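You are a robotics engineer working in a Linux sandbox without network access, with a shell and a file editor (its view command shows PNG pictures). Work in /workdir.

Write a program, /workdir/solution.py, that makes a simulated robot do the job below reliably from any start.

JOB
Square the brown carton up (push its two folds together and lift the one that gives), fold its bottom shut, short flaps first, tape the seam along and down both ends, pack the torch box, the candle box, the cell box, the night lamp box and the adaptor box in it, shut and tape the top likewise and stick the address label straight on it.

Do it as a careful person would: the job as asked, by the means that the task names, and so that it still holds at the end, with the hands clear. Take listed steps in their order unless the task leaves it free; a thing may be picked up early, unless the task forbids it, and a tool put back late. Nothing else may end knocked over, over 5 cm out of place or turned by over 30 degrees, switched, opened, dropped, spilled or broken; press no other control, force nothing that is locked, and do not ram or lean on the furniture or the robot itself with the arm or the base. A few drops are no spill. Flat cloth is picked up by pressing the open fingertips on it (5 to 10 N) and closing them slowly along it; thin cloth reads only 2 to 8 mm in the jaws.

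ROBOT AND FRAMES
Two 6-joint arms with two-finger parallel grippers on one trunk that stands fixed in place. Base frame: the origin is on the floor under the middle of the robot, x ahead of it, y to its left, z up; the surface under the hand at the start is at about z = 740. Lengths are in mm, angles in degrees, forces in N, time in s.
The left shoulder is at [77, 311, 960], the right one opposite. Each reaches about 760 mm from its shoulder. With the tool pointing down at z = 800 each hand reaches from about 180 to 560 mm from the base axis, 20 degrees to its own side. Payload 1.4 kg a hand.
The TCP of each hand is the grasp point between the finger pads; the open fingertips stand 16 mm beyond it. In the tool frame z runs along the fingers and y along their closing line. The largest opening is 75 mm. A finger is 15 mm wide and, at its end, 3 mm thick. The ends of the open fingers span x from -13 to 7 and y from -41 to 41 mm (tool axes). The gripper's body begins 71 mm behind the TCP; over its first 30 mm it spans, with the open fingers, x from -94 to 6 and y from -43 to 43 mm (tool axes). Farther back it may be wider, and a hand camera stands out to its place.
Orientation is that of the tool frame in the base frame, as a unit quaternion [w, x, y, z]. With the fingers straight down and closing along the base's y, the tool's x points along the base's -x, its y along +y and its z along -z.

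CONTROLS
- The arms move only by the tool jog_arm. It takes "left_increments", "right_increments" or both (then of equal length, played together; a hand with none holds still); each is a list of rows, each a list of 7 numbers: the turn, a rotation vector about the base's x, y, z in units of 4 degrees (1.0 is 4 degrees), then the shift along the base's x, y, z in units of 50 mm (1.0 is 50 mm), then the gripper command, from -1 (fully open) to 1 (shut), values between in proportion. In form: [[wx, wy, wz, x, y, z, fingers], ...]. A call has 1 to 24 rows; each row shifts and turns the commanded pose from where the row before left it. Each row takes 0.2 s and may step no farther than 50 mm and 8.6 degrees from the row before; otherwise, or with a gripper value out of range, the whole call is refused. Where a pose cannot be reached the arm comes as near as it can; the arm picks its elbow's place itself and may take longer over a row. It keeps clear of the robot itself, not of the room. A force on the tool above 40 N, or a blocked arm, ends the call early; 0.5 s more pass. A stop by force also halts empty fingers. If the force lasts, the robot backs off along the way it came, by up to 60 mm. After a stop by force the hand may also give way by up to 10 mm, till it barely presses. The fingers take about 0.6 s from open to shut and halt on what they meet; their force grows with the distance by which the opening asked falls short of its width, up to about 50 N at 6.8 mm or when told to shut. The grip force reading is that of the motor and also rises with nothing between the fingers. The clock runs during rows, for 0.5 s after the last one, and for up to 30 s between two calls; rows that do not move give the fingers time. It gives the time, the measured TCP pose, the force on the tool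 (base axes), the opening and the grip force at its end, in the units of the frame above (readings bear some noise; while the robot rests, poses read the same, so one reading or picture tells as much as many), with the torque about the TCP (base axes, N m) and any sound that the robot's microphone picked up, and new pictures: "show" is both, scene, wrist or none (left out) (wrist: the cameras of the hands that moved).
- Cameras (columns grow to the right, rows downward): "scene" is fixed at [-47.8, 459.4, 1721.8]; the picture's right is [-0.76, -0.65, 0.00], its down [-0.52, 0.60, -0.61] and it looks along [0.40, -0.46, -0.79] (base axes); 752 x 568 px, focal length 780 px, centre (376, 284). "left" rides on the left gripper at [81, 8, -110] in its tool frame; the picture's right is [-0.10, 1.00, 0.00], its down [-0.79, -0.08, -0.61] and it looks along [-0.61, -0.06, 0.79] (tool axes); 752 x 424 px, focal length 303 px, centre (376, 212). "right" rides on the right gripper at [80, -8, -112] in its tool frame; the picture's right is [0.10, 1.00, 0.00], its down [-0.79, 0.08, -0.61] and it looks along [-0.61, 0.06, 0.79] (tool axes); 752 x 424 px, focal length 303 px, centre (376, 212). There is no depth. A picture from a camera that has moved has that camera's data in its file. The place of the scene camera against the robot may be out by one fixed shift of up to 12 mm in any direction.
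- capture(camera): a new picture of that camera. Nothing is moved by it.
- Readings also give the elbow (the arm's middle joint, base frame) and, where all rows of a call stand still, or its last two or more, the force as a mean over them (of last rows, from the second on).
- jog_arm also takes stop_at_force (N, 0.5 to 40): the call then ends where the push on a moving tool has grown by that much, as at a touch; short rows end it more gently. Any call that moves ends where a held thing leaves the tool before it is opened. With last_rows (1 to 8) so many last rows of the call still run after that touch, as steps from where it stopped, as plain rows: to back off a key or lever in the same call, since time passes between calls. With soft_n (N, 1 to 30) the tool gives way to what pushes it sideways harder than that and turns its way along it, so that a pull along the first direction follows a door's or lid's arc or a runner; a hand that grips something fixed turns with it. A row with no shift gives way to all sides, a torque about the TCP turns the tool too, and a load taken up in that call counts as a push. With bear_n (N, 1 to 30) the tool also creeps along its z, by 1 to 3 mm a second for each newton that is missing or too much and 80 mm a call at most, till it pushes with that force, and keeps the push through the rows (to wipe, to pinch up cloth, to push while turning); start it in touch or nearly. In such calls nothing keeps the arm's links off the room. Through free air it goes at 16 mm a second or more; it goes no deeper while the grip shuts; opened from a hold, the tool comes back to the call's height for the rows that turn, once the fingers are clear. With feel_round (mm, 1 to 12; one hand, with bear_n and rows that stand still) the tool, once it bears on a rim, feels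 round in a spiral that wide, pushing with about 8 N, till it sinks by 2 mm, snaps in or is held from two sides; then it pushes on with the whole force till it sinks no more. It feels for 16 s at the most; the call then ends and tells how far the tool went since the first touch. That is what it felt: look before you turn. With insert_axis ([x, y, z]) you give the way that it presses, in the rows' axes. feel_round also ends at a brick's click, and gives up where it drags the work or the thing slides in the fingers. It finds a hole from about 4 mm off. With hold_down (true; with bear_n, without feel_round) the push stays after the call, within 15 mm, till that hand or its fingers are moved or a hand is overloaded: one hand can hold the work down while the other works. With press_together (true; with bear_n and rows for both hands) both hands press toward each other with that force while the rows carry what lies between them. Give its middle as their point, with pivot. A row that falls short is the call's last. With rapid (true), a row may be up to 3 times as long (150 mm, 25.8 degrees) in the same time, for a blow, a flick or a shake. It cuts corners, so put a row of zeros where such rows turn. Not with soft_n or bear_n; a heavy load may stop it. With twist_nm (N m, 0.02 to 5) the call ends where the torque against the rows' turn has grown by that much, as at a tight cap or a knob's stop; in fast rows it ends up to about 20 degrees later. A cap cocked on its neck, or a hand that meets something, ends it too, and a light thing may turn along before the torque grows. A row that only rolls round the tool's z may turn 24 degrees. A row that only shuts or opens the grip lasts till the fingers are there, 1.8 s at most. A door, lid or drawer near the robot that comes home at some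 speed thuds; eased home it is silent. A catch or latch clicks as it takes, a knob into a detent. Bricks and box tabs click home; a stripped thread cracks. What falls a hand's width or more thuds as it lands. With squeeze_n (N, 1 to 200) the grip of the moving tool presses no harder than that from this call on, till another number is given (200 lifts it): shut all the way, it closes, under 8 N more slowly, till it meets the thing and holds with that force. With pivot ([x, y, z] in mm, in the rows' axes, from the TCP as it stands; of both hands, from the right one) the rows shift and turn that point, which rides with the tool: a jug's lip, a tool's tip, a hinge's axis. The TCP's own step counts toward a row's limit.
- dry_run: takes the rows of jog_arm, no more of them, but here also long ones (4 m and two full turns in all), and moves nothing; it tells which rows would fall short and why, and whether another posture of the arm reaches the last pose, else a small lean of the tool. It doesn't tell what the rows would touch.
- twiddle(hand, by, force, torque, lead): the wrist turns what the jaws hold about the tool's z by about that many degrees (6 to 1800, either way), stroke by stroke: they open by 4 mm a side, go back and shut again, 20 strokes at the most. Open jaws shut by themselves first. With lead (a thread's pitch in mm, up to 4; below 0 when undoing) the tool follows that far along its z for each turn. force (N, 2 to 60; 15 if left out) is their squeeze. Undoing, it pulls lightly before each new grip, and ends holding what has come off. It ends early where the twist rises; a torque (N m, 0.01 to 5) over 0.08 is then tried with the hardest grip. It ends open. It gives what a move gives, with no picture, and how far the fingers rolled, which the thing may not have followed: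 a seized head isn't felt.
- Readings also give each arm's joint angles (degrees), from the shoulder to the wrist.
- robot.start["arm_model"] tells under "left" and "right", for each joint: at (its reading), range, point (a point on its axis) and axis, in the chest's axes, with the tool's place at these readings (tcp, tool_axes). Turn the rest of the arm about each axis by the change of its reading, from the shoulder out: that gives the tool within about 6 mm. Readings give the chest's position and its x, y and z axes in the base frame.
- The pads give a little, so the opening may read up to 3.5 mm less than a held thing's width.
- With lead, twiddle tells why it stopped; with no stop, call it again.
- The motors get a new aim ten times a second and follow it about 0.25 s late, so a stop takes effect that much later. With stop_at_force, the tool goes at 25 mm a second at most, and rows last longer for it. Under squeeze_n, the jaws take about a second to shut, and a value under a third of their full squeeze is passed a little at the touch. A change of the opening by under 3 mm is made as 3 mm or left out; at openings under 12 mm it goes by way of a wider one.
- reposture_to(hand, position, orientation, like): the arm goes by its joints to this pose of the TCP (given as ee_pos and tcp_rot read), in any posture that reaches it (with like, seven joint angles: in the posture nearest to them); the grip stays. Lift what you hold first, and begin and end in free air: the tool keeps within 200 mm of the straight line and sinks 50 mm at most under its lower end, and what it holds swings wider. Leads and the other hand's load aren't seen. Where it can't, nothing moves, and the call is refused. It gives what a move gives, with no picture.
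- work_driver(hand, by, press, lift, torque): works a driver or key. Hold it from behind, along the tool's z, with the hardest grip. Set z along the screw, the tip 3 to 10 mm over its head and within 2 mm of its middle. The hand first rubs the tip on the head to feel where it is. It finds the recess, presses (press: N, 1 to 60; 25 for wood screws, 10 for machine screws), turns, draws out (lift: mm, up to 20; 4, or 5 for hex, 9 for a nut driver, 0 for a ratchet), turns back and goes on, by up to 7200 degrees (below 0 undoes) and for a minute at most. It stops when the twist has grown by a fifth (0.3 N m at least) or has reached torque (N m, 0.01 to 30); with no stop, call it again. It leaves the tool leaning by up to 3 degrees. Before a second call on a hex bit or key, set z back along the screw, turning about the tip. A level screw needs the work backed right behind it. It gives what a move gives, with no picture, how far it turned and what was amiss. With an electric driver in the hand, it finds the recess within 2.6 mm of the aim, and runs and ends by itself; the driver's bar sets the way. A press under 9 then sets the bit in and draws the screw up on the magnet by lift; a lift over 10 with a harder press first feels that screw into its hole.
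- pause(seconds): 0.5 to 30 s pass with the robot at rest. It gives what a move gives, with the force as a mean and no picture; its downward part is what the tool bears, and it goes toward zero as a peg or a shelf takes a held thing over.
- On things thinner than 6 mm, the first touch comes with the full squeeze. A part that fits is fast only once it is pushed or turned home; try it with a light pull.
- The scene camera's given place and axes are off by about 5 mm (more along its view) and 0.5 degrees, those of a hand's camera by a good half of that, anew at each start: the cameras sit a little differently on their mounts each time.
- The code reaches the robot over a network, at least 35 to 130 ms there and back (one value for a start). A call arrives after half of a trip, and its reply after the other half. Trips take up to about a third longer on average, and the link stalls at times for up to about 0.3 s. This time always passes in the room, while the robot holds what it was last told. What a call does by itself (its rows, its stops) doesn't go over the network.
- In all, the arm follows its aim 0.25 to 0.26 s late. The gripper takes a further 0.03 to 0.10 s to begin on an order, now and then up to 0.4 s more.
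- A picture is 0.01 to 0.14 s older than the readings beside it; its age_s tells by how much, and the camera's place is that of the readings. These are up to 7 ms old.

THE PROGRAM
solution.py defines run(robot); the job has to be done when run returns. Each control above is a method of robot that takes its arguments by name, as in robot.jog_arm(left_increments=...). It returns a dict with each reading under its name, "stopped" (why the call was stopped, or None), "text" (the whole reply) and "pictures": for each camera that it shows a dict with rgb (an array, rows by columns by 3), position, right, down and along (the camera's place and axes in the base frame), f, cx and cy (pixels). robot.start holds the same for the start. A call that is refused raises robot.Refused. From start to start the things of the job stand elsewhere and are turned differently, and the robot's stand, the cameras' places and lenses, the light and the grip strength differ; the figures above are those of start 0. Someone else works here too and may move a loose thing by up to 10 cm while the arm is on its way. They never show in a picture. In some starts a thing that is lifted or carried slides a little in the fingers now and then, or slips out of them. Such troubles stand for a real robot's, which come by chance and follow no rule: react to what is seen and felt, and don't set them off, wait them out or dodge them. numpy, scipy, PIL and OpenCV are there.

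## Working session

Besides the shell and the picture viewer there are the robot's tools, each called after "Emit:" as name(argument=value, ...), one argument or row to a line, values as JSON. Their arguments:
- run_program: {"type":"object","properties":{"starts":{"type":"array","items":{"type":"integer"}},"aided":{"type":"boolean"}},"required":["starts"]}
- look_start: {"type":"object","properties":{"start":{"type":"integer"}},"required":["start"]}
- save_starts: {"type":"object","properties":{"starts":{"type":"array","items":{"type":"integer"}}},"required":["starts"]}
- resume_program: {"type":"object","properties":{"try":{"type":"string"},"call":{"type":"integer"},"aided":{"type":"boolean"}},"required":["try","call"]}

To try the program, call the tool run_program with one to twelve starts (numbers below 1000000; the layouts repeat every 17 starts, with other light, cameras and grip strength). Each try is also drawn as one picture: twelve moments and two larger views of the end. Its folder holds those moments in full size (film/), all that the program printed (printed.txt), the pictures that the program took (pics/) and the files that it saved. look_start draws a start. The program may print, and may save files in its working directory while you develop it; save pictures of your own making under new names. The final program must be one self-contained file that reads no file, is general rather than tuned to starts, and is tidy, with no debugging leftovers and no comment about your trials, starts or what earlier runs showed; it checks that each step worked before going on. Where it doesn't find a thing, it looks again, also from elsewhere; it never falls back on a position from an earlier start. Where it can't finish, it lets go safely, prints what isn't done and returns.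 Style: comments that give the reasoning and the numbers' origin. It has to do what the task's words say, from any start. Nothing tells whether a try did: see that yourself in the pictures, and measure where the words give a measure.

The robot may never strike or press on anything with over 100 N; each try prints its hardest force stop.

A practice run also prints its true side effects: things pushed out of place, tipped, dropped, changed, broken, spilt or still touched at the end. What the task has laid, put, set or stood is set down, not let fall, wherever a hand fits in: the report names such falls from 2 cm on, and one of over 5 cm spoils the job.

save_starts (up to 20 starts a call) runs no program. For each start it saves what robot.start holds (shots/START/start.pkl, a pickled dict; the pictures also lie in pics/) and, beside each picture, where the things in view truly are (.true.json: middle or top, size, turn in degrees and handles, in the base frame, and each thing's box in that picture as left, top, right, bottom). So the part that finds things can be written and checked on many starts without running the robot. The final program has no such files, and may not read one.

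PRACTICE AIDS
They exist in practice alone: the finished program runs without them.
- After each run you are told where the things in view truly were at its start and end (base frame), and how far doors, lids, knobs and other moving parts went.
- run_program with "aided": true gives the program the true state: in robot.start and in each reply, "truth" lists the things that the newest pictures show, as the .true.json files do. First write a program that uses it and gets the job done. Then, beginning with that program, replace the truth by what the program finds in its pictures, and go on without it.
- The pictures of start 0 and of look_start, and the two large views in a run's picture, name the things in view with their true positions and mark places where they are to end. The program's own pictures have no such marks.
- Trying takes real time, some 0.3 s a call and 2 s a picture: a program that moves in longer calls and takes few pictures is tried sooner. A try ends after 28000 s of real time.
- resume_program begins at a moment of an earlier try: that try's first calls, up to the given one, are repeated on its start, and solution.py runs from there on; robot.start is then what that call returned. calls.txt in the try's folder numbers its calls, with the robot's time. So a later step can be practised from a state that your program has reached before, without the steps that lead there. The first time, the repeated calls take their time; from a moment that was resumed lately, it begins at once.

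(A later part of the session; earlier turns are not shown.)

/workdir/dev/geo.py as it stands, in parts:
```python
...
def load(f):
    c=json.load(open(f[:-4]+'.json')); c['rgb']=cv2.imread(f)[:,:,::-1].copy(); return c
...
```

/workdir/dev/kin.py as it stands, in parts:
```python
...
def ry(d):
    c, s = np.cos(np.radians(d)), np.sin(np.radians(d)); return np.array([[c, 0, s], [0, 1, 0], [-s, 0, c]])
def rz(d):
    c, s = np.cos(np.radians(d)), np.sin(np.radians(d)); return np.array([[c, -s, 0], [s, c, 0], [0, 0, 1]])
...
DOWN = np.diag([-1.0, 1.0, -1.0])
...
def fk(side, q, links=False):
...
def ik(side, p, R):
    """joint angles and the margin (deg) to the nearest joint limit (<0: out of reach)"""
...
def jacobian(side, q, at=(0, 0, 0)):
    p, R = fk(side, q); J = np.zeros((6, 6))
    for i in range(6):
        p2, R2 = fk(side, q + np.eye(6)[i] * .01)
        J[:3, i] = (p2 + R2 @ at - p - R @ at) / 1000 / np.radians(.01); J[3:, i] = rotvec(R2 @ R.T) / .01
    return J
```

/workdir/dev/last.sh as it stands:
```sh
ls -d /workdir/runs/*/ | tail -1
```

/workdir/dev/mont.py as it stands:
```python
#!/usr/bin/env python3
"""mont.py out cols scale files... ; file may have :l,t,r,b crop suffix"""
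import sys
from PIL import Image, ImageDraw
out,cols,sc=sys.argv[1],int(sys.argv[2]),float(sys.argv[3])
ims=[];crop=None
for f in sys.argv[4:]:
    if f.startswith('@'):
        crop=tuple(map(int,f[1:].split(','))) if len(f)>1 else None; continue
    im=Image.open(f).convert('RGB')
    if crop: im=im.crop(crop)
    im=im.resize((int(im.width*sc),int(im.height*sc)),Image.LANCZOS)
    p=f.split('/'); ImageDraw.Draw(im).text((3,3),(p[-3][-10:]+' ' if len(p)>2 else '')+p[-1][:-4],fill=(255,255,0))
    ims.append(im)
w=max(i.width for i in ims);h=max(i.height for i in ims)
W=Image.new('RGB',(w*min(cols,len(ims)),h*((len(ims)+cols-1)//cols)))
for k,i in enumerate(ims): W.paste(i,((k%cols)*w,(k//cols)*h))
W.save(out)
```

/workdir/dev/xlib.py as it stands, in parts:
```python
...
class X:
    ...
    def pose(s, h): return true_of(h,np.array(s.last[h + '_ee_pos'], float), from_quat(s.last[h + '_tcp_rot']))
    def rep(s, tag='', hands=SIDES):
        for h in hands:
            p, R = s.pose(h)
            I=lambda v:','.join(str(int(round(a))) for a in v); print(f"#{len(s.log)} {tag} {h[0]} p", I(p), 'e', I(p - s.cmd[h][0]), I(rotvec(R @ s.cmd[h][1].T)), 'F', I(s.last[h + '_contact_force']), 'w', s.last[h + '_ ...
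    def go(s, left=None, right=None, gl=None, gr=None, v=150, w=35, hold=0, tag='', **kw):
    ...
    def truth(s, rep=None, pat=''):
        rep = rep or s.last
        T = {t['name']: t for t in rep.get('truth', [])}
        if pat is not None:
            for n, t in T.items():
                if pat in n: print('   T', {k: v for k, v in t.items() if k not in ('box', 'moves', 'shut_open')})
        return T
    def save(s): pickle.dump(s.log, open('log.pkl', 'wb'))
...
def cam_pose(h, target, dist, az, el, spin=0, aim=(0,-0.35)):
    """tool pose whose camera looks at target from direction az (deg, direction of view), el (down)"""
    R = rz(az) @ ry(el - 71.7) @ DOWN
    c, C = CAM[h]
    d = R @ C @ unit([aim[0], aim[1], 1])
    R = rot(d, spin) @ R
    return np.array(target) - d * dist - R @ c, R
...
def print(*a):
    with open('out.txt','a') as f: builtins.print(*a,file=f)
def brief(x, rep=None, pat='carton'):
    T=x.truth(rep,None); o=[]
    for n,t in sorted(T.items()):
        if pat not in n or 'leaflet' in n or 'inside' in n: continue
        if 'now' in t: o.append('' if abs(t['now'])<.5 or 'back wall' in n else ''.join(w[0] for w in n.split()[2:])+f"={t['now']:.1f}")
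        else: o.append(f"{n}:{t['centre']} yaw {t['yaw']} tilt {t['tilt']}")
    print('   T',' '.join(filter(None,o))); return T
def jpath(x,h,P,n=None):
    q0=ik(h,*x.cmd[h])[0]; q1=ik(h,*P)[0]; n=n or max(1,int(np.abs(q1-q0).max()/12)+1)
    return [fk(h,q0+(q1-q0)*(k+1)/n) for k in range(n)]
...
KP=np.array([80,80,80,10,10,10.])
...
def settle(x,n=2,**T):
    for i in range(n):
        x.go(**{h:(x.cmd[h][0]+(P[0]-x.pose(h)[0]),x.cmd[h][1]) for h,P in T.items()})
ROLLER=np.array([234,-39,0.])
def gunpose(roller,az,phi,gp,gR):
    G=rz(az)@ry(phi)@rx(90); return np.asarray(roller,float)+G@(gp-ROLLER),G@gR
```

View /tmp/m.png

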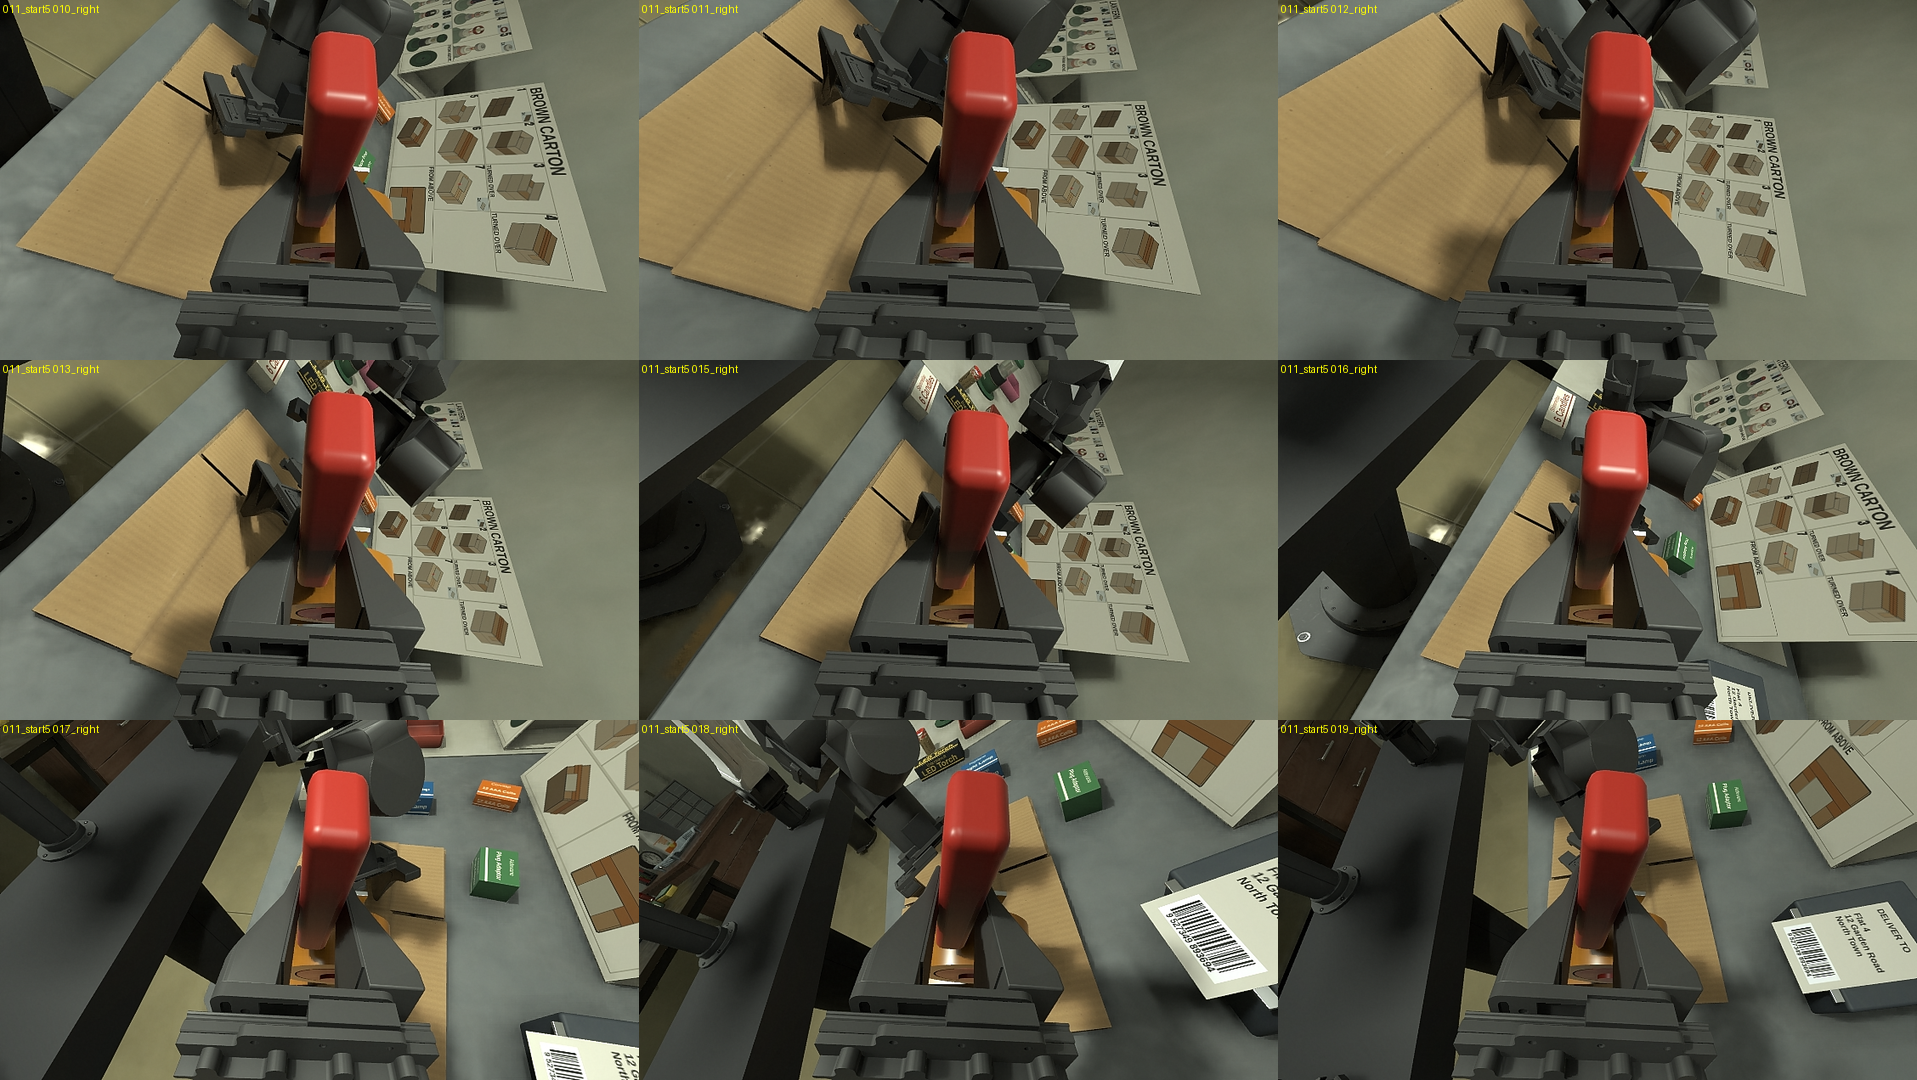

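```bash
cd /workdir; python3 dev/mont.py /tmp/m.png 3 0.85 runs/003_start6/pics/00{1,2,3,4,5}_right.png runs/003_start6/pics/00{6,7,8,9}_left.png
```

```text
(no output)
```

View /tmp/m.png

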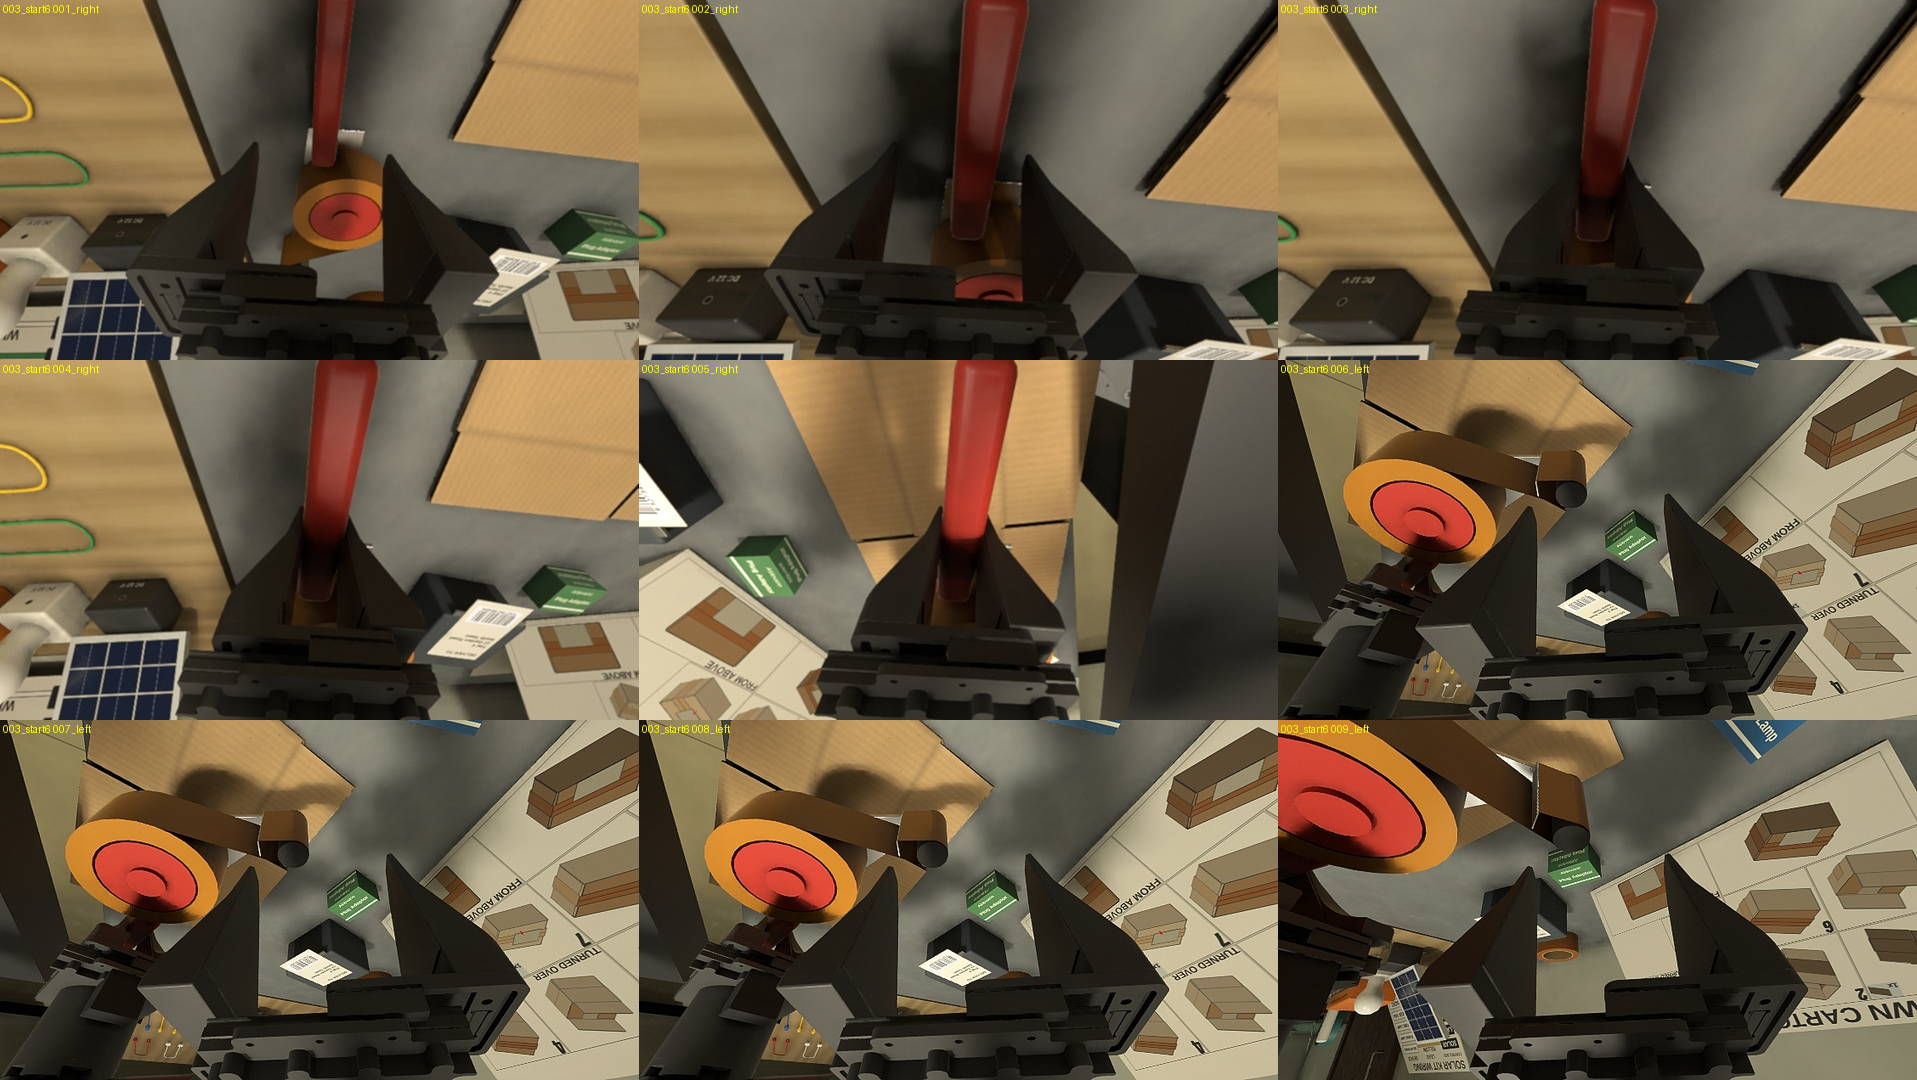

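```bash
cd /workdir; python3 - <<'E'
from PIL import Image
a=Image.open('runs/003_start6/pics/009_left.png').crop((120,0,420,220)).resize((900,660),Image.LANCZOS)
b=Image.open('runs/003_start6/pics/010_left.png').resize((1128,636),Image.LANCZOS)
c=Image.open('runs/003_start6/pics/007_left.png').crop((120,50,420,270)).resize((900,660),Image.LANCZOS)
d=Image.open('runs/011_start5/pics/013_left.png').resize((1128,636),Image.LANCZOS)
m=Image.new('RGB',(2028,1320));m.paste(a,(0,0));m.paste(b,(900,0));m.paste(c,(0,660));m.paste(d,(900,660));m.save('/tmp/m.png')
E
```

```text
(no output)
```

View /tmp/m.png

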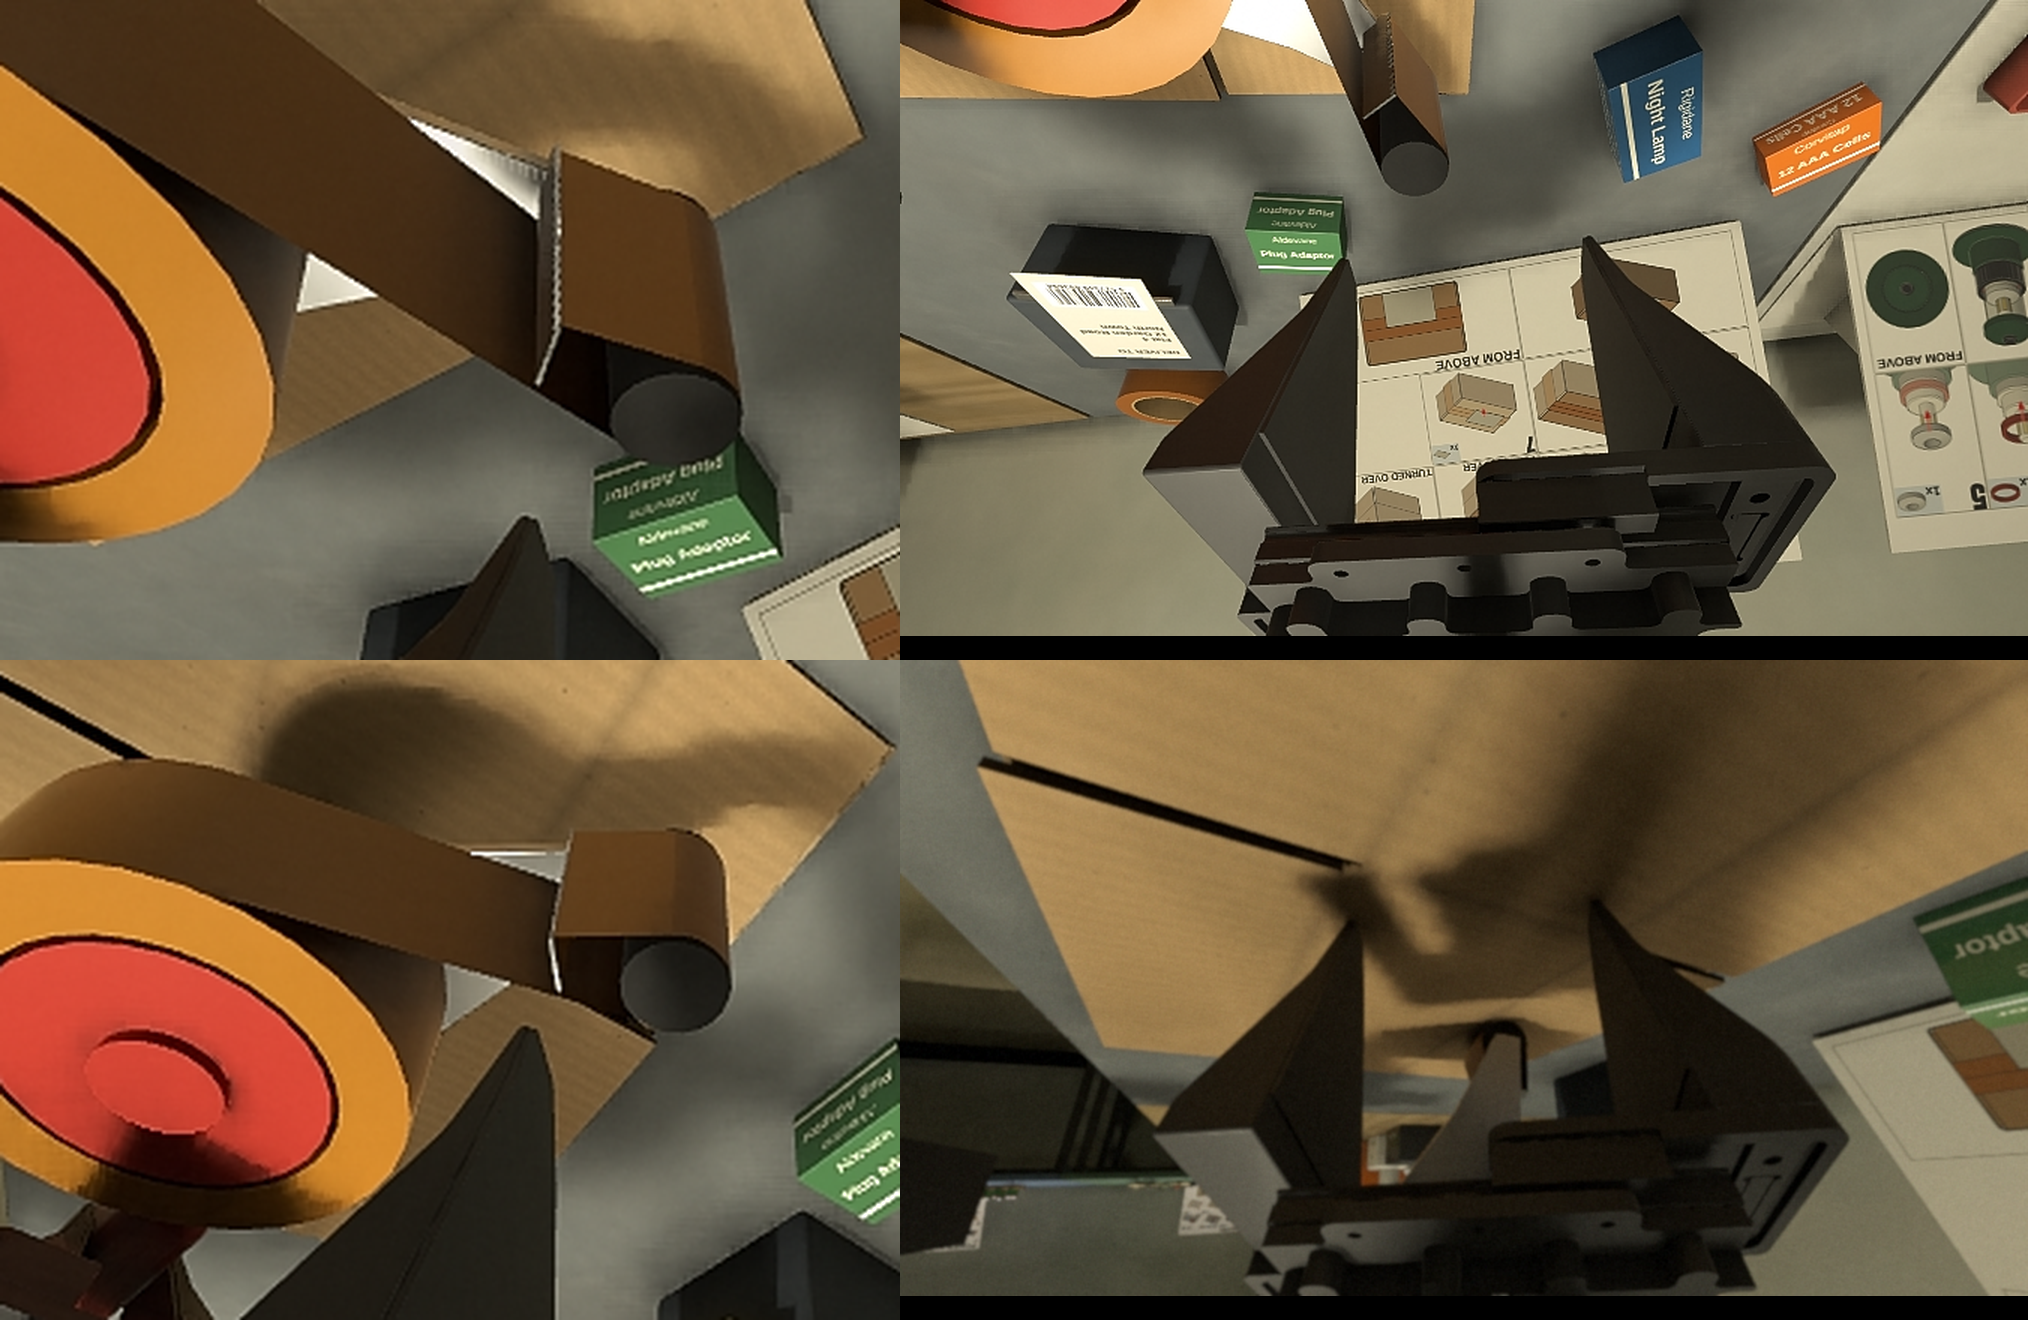

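```bash
cd /workdir; cat >> dev/xlib.py <<'E'
def loaded(h,P,*loads):
    q=ik(h,*P)[0]; return fk(h,q+np.degrees(sum(jacobian(h,q,at)[:3].T@np.asarray(F,float) for F,at in loads)/KP))
GUNCOM=np.array([135,15,0.])
E
cat > dev/e8.py <<'E'
def run(robot):
    x = X(robot)
    H=np.array([346,-372,769.]);G=rz(2);gR=ry(-25)@DOWN;gp=np.array([20,0,-2.])
    x.go(right=jpath(x,'right',(H+G@gp+[0,0,90],G@gR)),left=jpath(x,'left',cam_pose('left',[440,-140,760],260,-75,40)))
    x.go(right=(H+G@gp,G@gR),v=80);settle(x,right=(H+G@gp,G@gR))
    x.go(gr=0,hold=5,tag='grip')
    p,R=x.pose('right');gp=G.T@(p-H);gp[1]=0
    x.go(right=(H+G@gp+[0,0,170],G@gR))
    az=12;d=rz(az)[:,0];r0=np.array([490,-130,751+12.])
    P=lambda s,z,phi,F=0:loaded('right',gunpose(r0-d*s+[0,0,z],az,phi,gp,gR),([0,0,4.],gR.T@(GUNCOM-gp)),([0,0,-F],gR.T@(ROLLER-gp)))
    x.go(right=jpath(x,'right',P(0,50,75)),tag='up',show='scene');brief(x,pat='gun')
    def st(tag,*a):
        x.go(right=P(*a),left=x.cmd['left'],v=40,w=15,hold=5,show='wrist');x.rep(tag,['right']);p,R=x.pose('right');print('    roller',p+R@gR.T@(ROLLER-gp),x.last['right_moment']);x.truth(pat='tape')
    st('hover',0,10,75);st('press',0,0,75,18);st('pull',40,0,75,18);st('pull',80,0,75,18);st('lift',80,30,75)
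    st('down',80,0,50,10);st('pull',140,0,50,10);st('lift',150,40,50)
    x.save()
E
cat dev/off5.py; cat dev/mk.sh; dev/mk.sh off5.py e8.py; python3 -c "
import json
for t in json.load(open('shots/5/pics/000_scene.true.json')): print(t)" 2>&1 | cut -c1-250 | head -30
```

```text
OFF={'left':np.array([0.36,-0.79,1.17,-1.57,1.11,0.12]),'right':np.array([-0.09,1.81,-2.14,1.5,0.31,0.03])}
#!/bin/bash
cd /workdir/dev; cat kin.py xlib.py "$@" > ../solution.py
time_s
things
```

Emit:
run_program(
  starts=[5],
  aided=true,
)

```text
start 5: the program ran to its end; ended at 45 s after 15 calls; force stops 0; side effects: parcel gun is still touched; picture: runs/012_start5/film.png
truly, at the start (base frame, mm): brown carton middle [410.0, 35.0, 742.0], turned -90.0 degrees; torch box middle [402.0, 399.0, 759.0], turned -8.0 degrees; brown carton inside top [365.0, 35.0, 818.0], turned -90.0 degrees; candle box middle [284.0, 288.0, 755.0], turned 93.0 degrees; cell box middle [648.0, 256.0, 752.0], turned -21.0 degrees; night lamp box middle [490.0, 240.0, 760.0], turned -4.0 degrees; adaptor box middle [606.0, 55.0, 760.0], turned -100.0 degrees; address label middle [630.0, -210.0, 815.0], turned -90.0 degrees; brown carton back bottom flap middle [321.0, -115.0, 751.0], turned to 0.0 degrees (shut 90.0, open 0.0); brown carton front bottom flap middle [321.0, 35.0, 742.0], turned to 0.0 degrees (shut 90.0, open 0.0); brown carton left bottom flap middle [325.0, 70.0, 748.0], turned to 0.0 degrees (shut 90.0, open 0.0); brown carton back wall middle [410.0, -115.0, 751.0], turned to 178.0 degrees (shut 90.0, open 0.0); brown carton left wall middle [410.0, 70.0, 748.0], turned to 2.0 degrees (shut 90.0, open 0.0); brown carton back top flap middle [499.0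, -115.0, 751.0], turned to 0.0 degrees (shut 90.0, open 0.0); brown carton front top flap middle [499.0, 35.0, 742.0], turned to 0.0 degrees (shut 90.0, open 0.0); brown carton left top flap middle [495.0, 70.0, 748.0], turned to 0.0 degrees (shut 90.0, open 0.0)
truly, at the end (base frame, mm): brown carton middle [410.0, 35.0, 742.0], turned -90.0 degrees; torch box middle [402.0, 399.0, 759.0], turned -8.0 degrees; brown carton inside top [365.0, 35.0, 818.0], turned -90.0 degrees; candle box middle [284.0, 288.0, 755.0], turned 93.0 degrees; cell box middle [648.0, 256.0, 752.0], turned -21.0 degrees; night lamp box middle [490.0, 240.0, 760.0], turned -4.0 degrees; adaptor box middle [606.0, 55.0, 760.0], turned -100.0 degrees; address label middle [630.0, -210.0, 815.0], turned -90.0 degrees; red tape gun middle [293.0, -164.0, 939.0], turned 15.0 degrees; brown carton back wall middle [410.0, -115.0, 751.0], turned to 178.0 degrees (shut 90.0, open 0.0); brown carton back top flap middle [499.0, -115.0, 751.0], turned to 0.4 degrees (shut 90.0, open 0.0); brown carton back bottom flap middle [321.0, -115.0, 751.0], turned to 0.4 degrees (shut 90.0, open 0.0); brown carton front top flap middle [499.0, 35.0, 742.0], turned to 0.0 degrees (shut 90.0, open 0.0); brown carton left wall middle [410.0, 70.0, 748.0], turned to 2.0 degrees (shut 90.0, open 0.0); brown carton front bottom flap middle [321.0, 35.0, 742.0], turned to 0.0 degrees (shut 90.0, open 0.0); brown carton left top flap middle [495.0, 70.0, 748.0], turned to 0.0 degrees (shut 90.0, open 0.0)
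truly, parts that move: brown carton back bottom flap turns from 90 (shut) to 0 (open) degrees: 0 at the start, 0 to 0.4 on the way, 0.4 at the end; brown carton front bottom flap turns from 90 (shut) to 0 (open) degrees: 0 at the start, 0 to 0 on the way, 0 at the end; brown carton left bottom flap turns from 90 (shut) to 0 (open) degrees: 0 at the start, 0 to 0 on the way, 0 at the end; brown carton back wall turns from 90 (shut) to 0 (open) degrees: 178 at the start, 178 to 178 on the way, 178 at the end; brown carton left wall turns from 90 (shut) to 0 (open) degrees: 2 at the start, 2 to 2 on the way, 2 at the end; brown carton back top flap turns from 90 (shut) to 0 (open) degrees: 0 at the start, 0 to 0.5 on the way, 0.4 at the end; brown carton front top flap turns from 90 (shut) to 0 (open) degrees: 0 at the start, 0 to 0 on the way, 0 at the end; brown carton left top flap turns from 90 (shut) to 0 (open) degrees: 0 at the start, 0 to 0 on the way, 0 at the end
```

```bash
cd /workdir; D=$(dev/last.sh); cat $D/out.txt; python3 dev/mont.py /tmp/m.png 3 1.5 @180,0,600,260 $(ls $D/pics/*_left.png | tail -8)
```

```text
bash: dev/last.sh: Permission denied
cat: /out.txt: No such file or directory
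ls: cannot access '/pics/*_left.png': No such file or directory
Traceback (most recent call last):
  File "/workdir/dev/mont.py", line 15, in <module>
    w=max(i.width for i in ims);h=max(i.height for i in ims)
ValueError: max() iterable argument is empty
```

View /tmp/m.png

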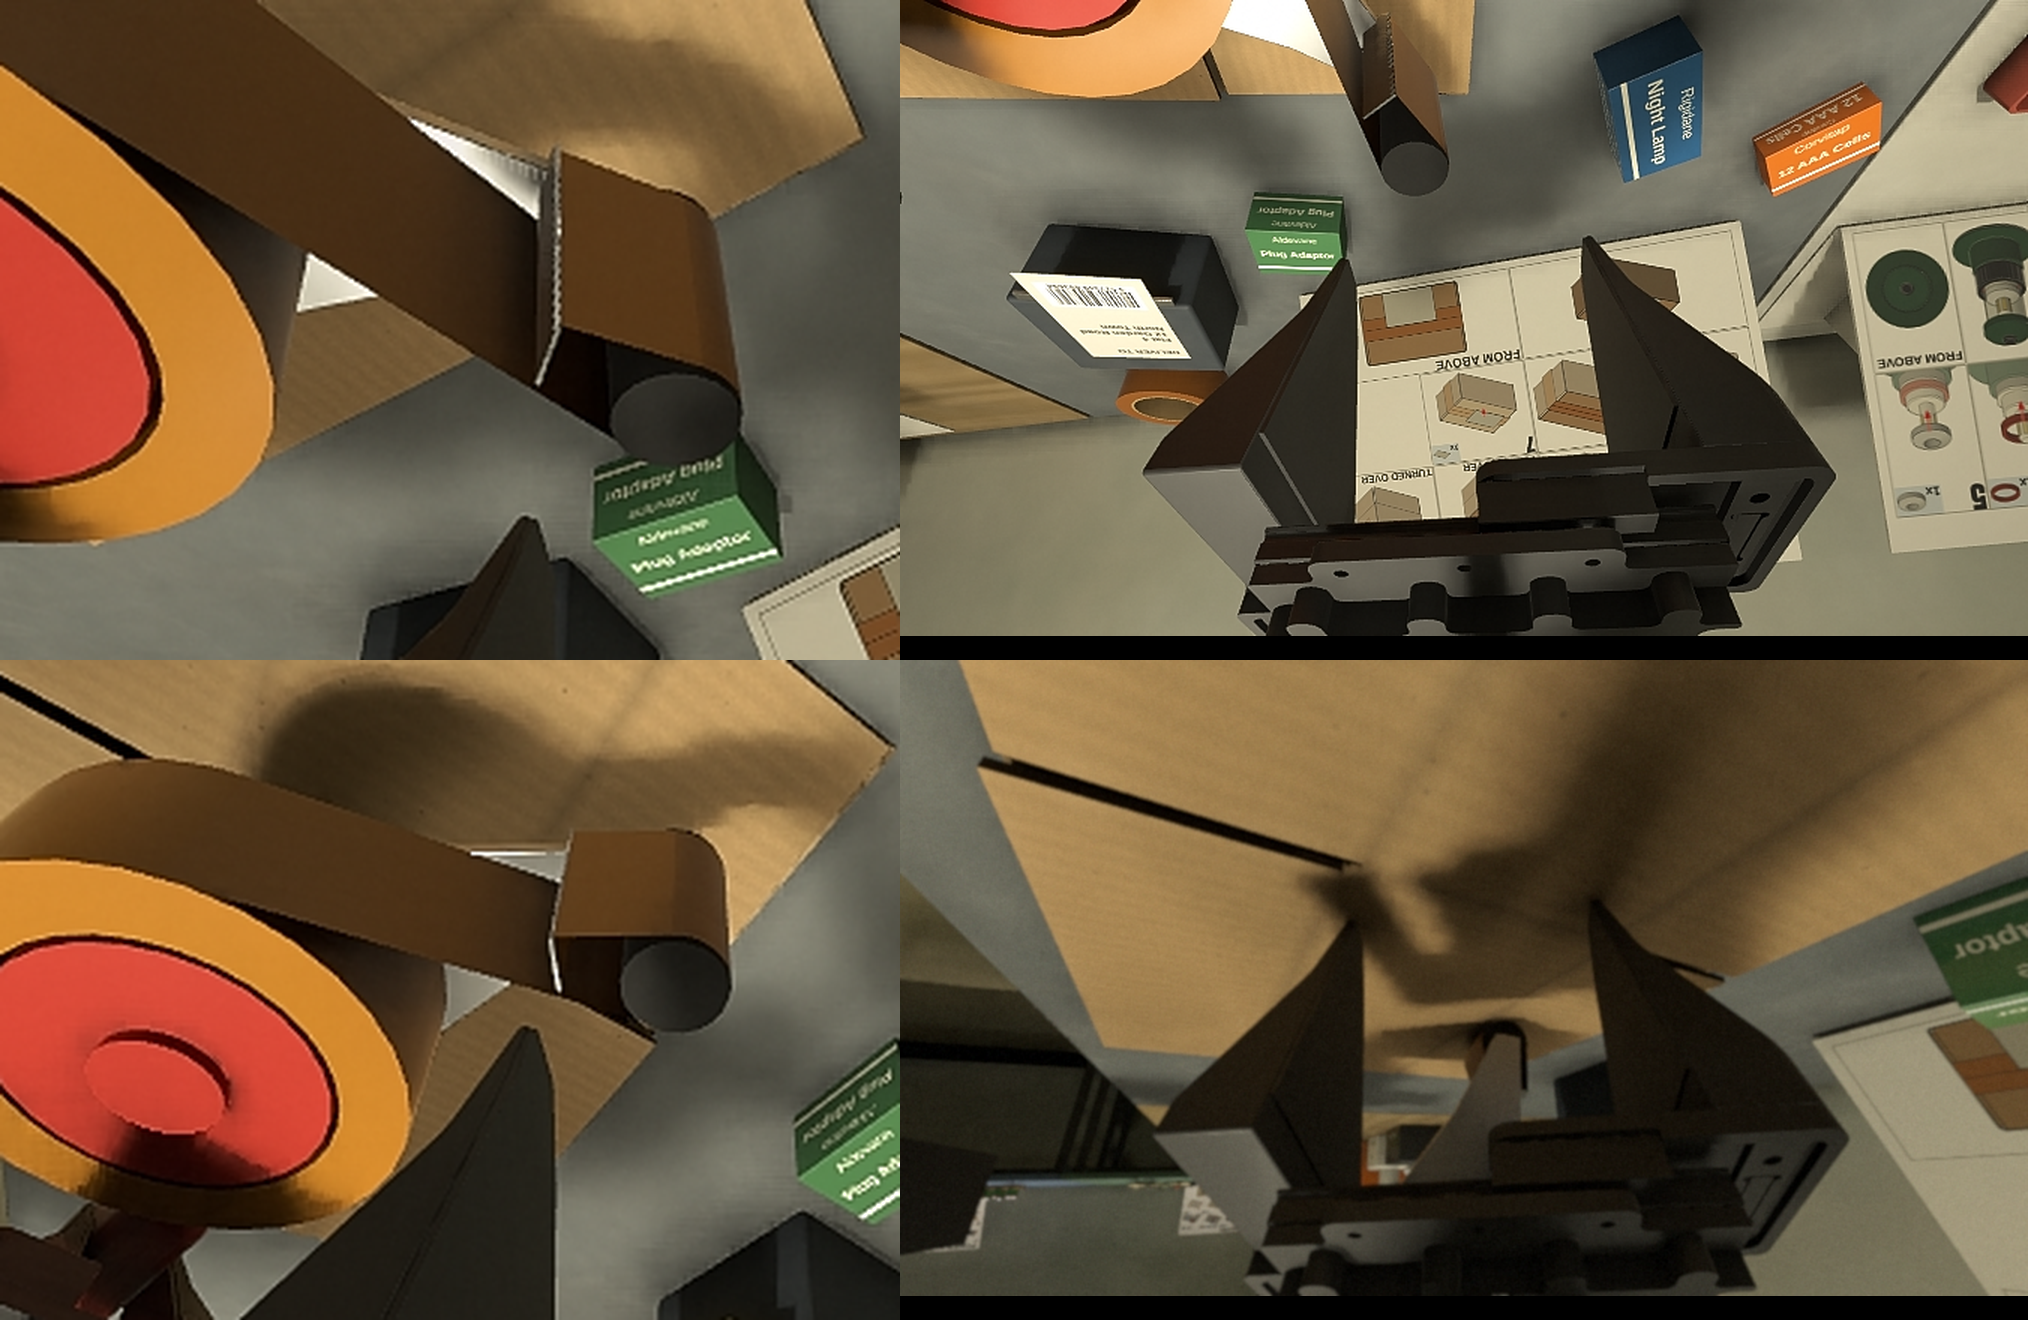

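```bash
cd /workdir; chmod +x dev/*.sh; rm /tmp/m.png; D=$(dev/last.sh); cat $D/out.txt; python3 dev/mont.py /tmp/m.png 4 1.1 @180,0,600,260 $(ls $D/pics/*_left.png | tail -8)
```

```text
#5 grip r p 365,-372,766 e 1,0,2 0,0,0 F 1,1,1 w 21.8 
#7 up r p 471,-137,1027 e -2,-8,-26 -6,2,0 F -6,0,-5 w 21.8 
   T red tape gun:[505.0, -131.0, 960.0] yaw 10.0 tilt 89
#8 hover r p 472,-133,992 e -2,-4,-21 -5,2,0 F 1,0,-3 w 21.8 
    roller [ 493.3 -137.1  774.7] [-0.13, 0.2, -0.01]
   T {'name': 'red tape gun', 'centre': [506.0, -126.0, 926.0], 'size': [307.0, 125.0, 58.0], 'yaw': 12.0, 'tilt': 90, 'foot_top_z': [761.0, 1091.0], 'handles': [[464.0, -135.0, 1011.0]]}
#9 press r p 472,-136,974 e 11,7,66 10,-3,-3 F 1,-2,14 w 21.8 
    roller [ 487.6 -144.6  756.3] [-0.32, -0.1, -0.04]
   T {'name': 'red tape gun', 'centre': [504.0, -129.0, 913.0], 'size': [307.0, 125.0, 58.0], 'yaw': 11.0, 'tilt': 90, 'foot_top_z': [748.0, 1077.0], 'handles': [[465.0, -138.0, 999.0]]}
#10 pull r p 441,-141,970 e 21,10,56 11,-9,-2 F 2,-1,11 w 21.8 
    roller [ 482.8 -146.8  755.8] [0.13, -0.65, 0.0]
   T {'name': 'red tape gun', 'centre': [482.0, -131.0, 913.0], 'size': [307.0, 125.0, 58.0], 'yaw': 11.0, 'tilt': 89, 'foot_top_z': [747.0, 1079.0], 'handles': [[432.0, -142.0, 993.0]]}
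#11 pull r p 408,-149,966 e 26,10,46 11,-12,-1 F 3,0,10 w 21.8 
    roller [ 464.4 -152.8  755.4] [0.3, -0.92, 0.0]
   T {'name': 'red tape gun', 'centre': [453.0, -138.0, 912.0], 'size': [307.0, 125.0, 58.0], 'yaw': 11.0, 'tilt': 88, 'foot_top_z': [746.0, 1078.0], 'handles': [[397.0, -150.0, 987.0]]}
#12 lift r p 393,-150,994 e -4,-5,-35 -6,3,1 F 0,0,-7 w 21.8 
    roller [ 406.6 -157.5  776.5] [-0.09, 0.16, 0.01]
   T {'name': 'red tape gun', 'centre': [424.0, -144.0, 925.0], 'size': [307.0, 125.0, 58.0], 'yaw': 10.0, 'tilt': 89, 'foot_top_z': [761.0, 1090.0], 'handles': [[384.0, -152.0, 1011.0]]}
#13 down r p 305,-167,949 e 12,1,20 5,-6,0 F 1,-2,4 w 21.8 
    roller [ 402.  -150.2  754.6] [0.15, -0.54, -0.04]
   T {'name': 'red tape gun', 'centre': [360.0, -150.0, 904.0], 'size': [307.0, 125.0, 58.0], 'yaw': 15.0, 'tilt': 91, 'foot_top_z': [745.0, 1063.0], 'handles': [[289.0, -168.0, 965.0]]}
#14 pull r p 249,-181,946 e 15,0,11 4,-7,-1 F 1,1,3 w 21.8 
    roller [ 354.6 -165.1  755.8] [0.26, -0.66, -0.01]
   T {'name': 'red tape gun', 'centre': [306.0, -164.0, 901.0], 'size': [307.0, 125.0, 58.0], 'yaw': 13.0, 'tilt': 90, 'foot_top_z': [745.0, 1057.0], 'handles': [[233.0, -181.0, 959.0]]}
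#15 lift r p 237,-182,988 e -6,-3,-17 -4,3,2 F 0,0,-4 w 21.8 
    roller [ 342.9 -162.6  797.9] [-0.16, 0.3, 0.01]
   T {'name': 'red tape gun', 'centre': [293.0, -164.0, 939.0], 'size': [307.0, 125.0, 58.0], 'yaw': 15.0, 'tilt': 90, 'foot_top_z': [783.0, 1096.0], 'handles': [[220.0, -183.0, 998.0]]}
```

View /tmp/m.png

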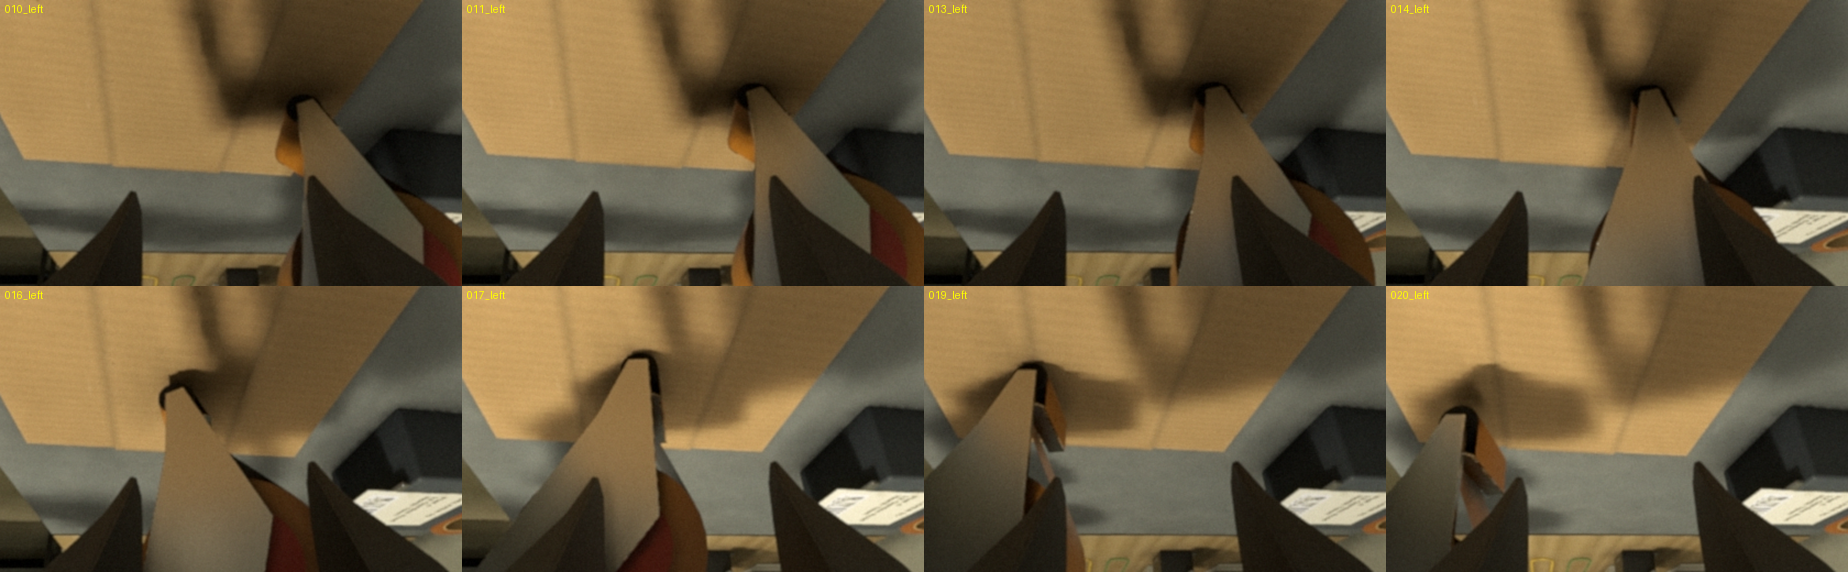

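```bash
cd /workdir
cat > dev/lay.py <<'E'
import json,glob,numpy as np
def things(s):
    T={}
    for f in glob.glob(f'/workdir/shots/{s}/pics/*.true.json'):
        for t in json.load(open(f))['things']: T[t['name']]=t
    return T
E
python3 - <<'E'
import sys;sys.path.insert(0,'dev')
from lay import *
from kin import *
import cv2
S=.42;W,H=int(1150*S),int(850*S)
M=np.full((H*4+0,W*4,3),255,np.uint8);ims=[]
for s in range(17):
    im=np.full((H,W,3),255,np.uint8);T=things(s)
    P=lambda p:(int((550-p[1])*S),int((850-p[0])*S))
    def rect(c,sx,sy,yaw,col,th=-1):
        R=rz(yaw)[:2,:2];pts=np.array([P(np.array(c[:2])+R@[i*sx/2,j*sy/2]) for i,j in((1,1),(1,-1),(-1,-1),(-1,1))])
        cv2.fillPoly(im,[pts],col) if th<0 else cv2.polylines(im,[pts],True,col,th)
    for g in range(0,900,100): cv2.line(im,P((g,550)),P((g,-600)),(225,225,225))
    for g in range(-600,600,100): cv2.line(im,P((0,g)),P((850,g)),(225,225,225) if g else (150,150,150))
    rect((75,0),150,900,0,(120,120,120))
    for y in(300,-300): cv2.circle(im,P((60,y)),int(470*S),(200,200,255),1)
    for n,t in T.items():
        c=t.get('centre')
        if n=='brown carton':
            A=rz(t['yaw']+90);rect(np.array(c)+A@[0,-75,0],252,370,t['yaw']+90,(110,170,220));rect(c,101,220,t['yaw']+90,(0,60,120),1)
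        elif n.startswith('brown'): pass
        elif c and 'size' in t:
            col={'torch box':(0,0,0),'candle box':(190,190,190),'cell box':(0,120,255),'night lamp box':(200,80,0),'adaptor box':(0,150,0),'red tape gun':(0,0,220)}.get(n,(180,0,180))
            rect(c,t['size'][0],t['size'][1],t['yaw'],col,-1 if 'box' in n else 2)
    cv2.putText(im,str(s),(5,25),0,.8,(0,0,0),2);cv2.rectangle(im,(0,0),(W-1,H-1),(0,0,0));ims.append(im)
    print(s,[n for n in ('torch box','candle box','cell box','night lamp box','adaptor box','red tape gun','address label','carton leaflet') if n not in T], T.get('carton leaflet',{}).get('centre'))
ims+= [np.full((H,W,3),255,np.uint8)]*3
cv2.imwrite('/tmp/m.png',np.vstack([np.hstack(ims[i:i+4]) for i in range(0,20,4)]))
print({n:t for n,t in things(6).items() if 'leaflet' in n or 'feeder' in n or 'label' in n})
E
```

```text
0 ['red tape gun', 'carton leaflet'] None
1 ['red tape gun', 'carton leaflet'] None
2 ['red tape gun', 'carton leaflet'] None
3 ['red tape gun', 'carton leaflet'] None
4 ['red tape gun', 'carton leaflet'] None
5 ['red tape gun', 'carton leaflet'] None
6 ['red tape gun', 'carton leaflet'] None
7 ['red tape gun', 'carton leaflet'] None
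8 ['carton leaflet'] None
9 ['red tape gun', 'carton leaflet'] None
10 ['red tape gun', 'carton leaflet'] None
11 ['red tape gun', 'carton leaflet'] None
12 ['red tape gun', 'carton leaflet'] None
13 ['red tape gun', 'carton leaflet'] None
14 ['red tape gun', 'carton leaflet'] None
15 ['red tape gun', 'carton leaflet'] None
16 ['carton leaflet'] None
{'address label': {'name': 'address label', 'centre': [560.0, -283.0, 815.0], 'size': [76.0, 114.0, 0.0], 'yaw': -107.0, 'tilt': 0, 'foot_top_z': [814.0, 816.0]}}
```

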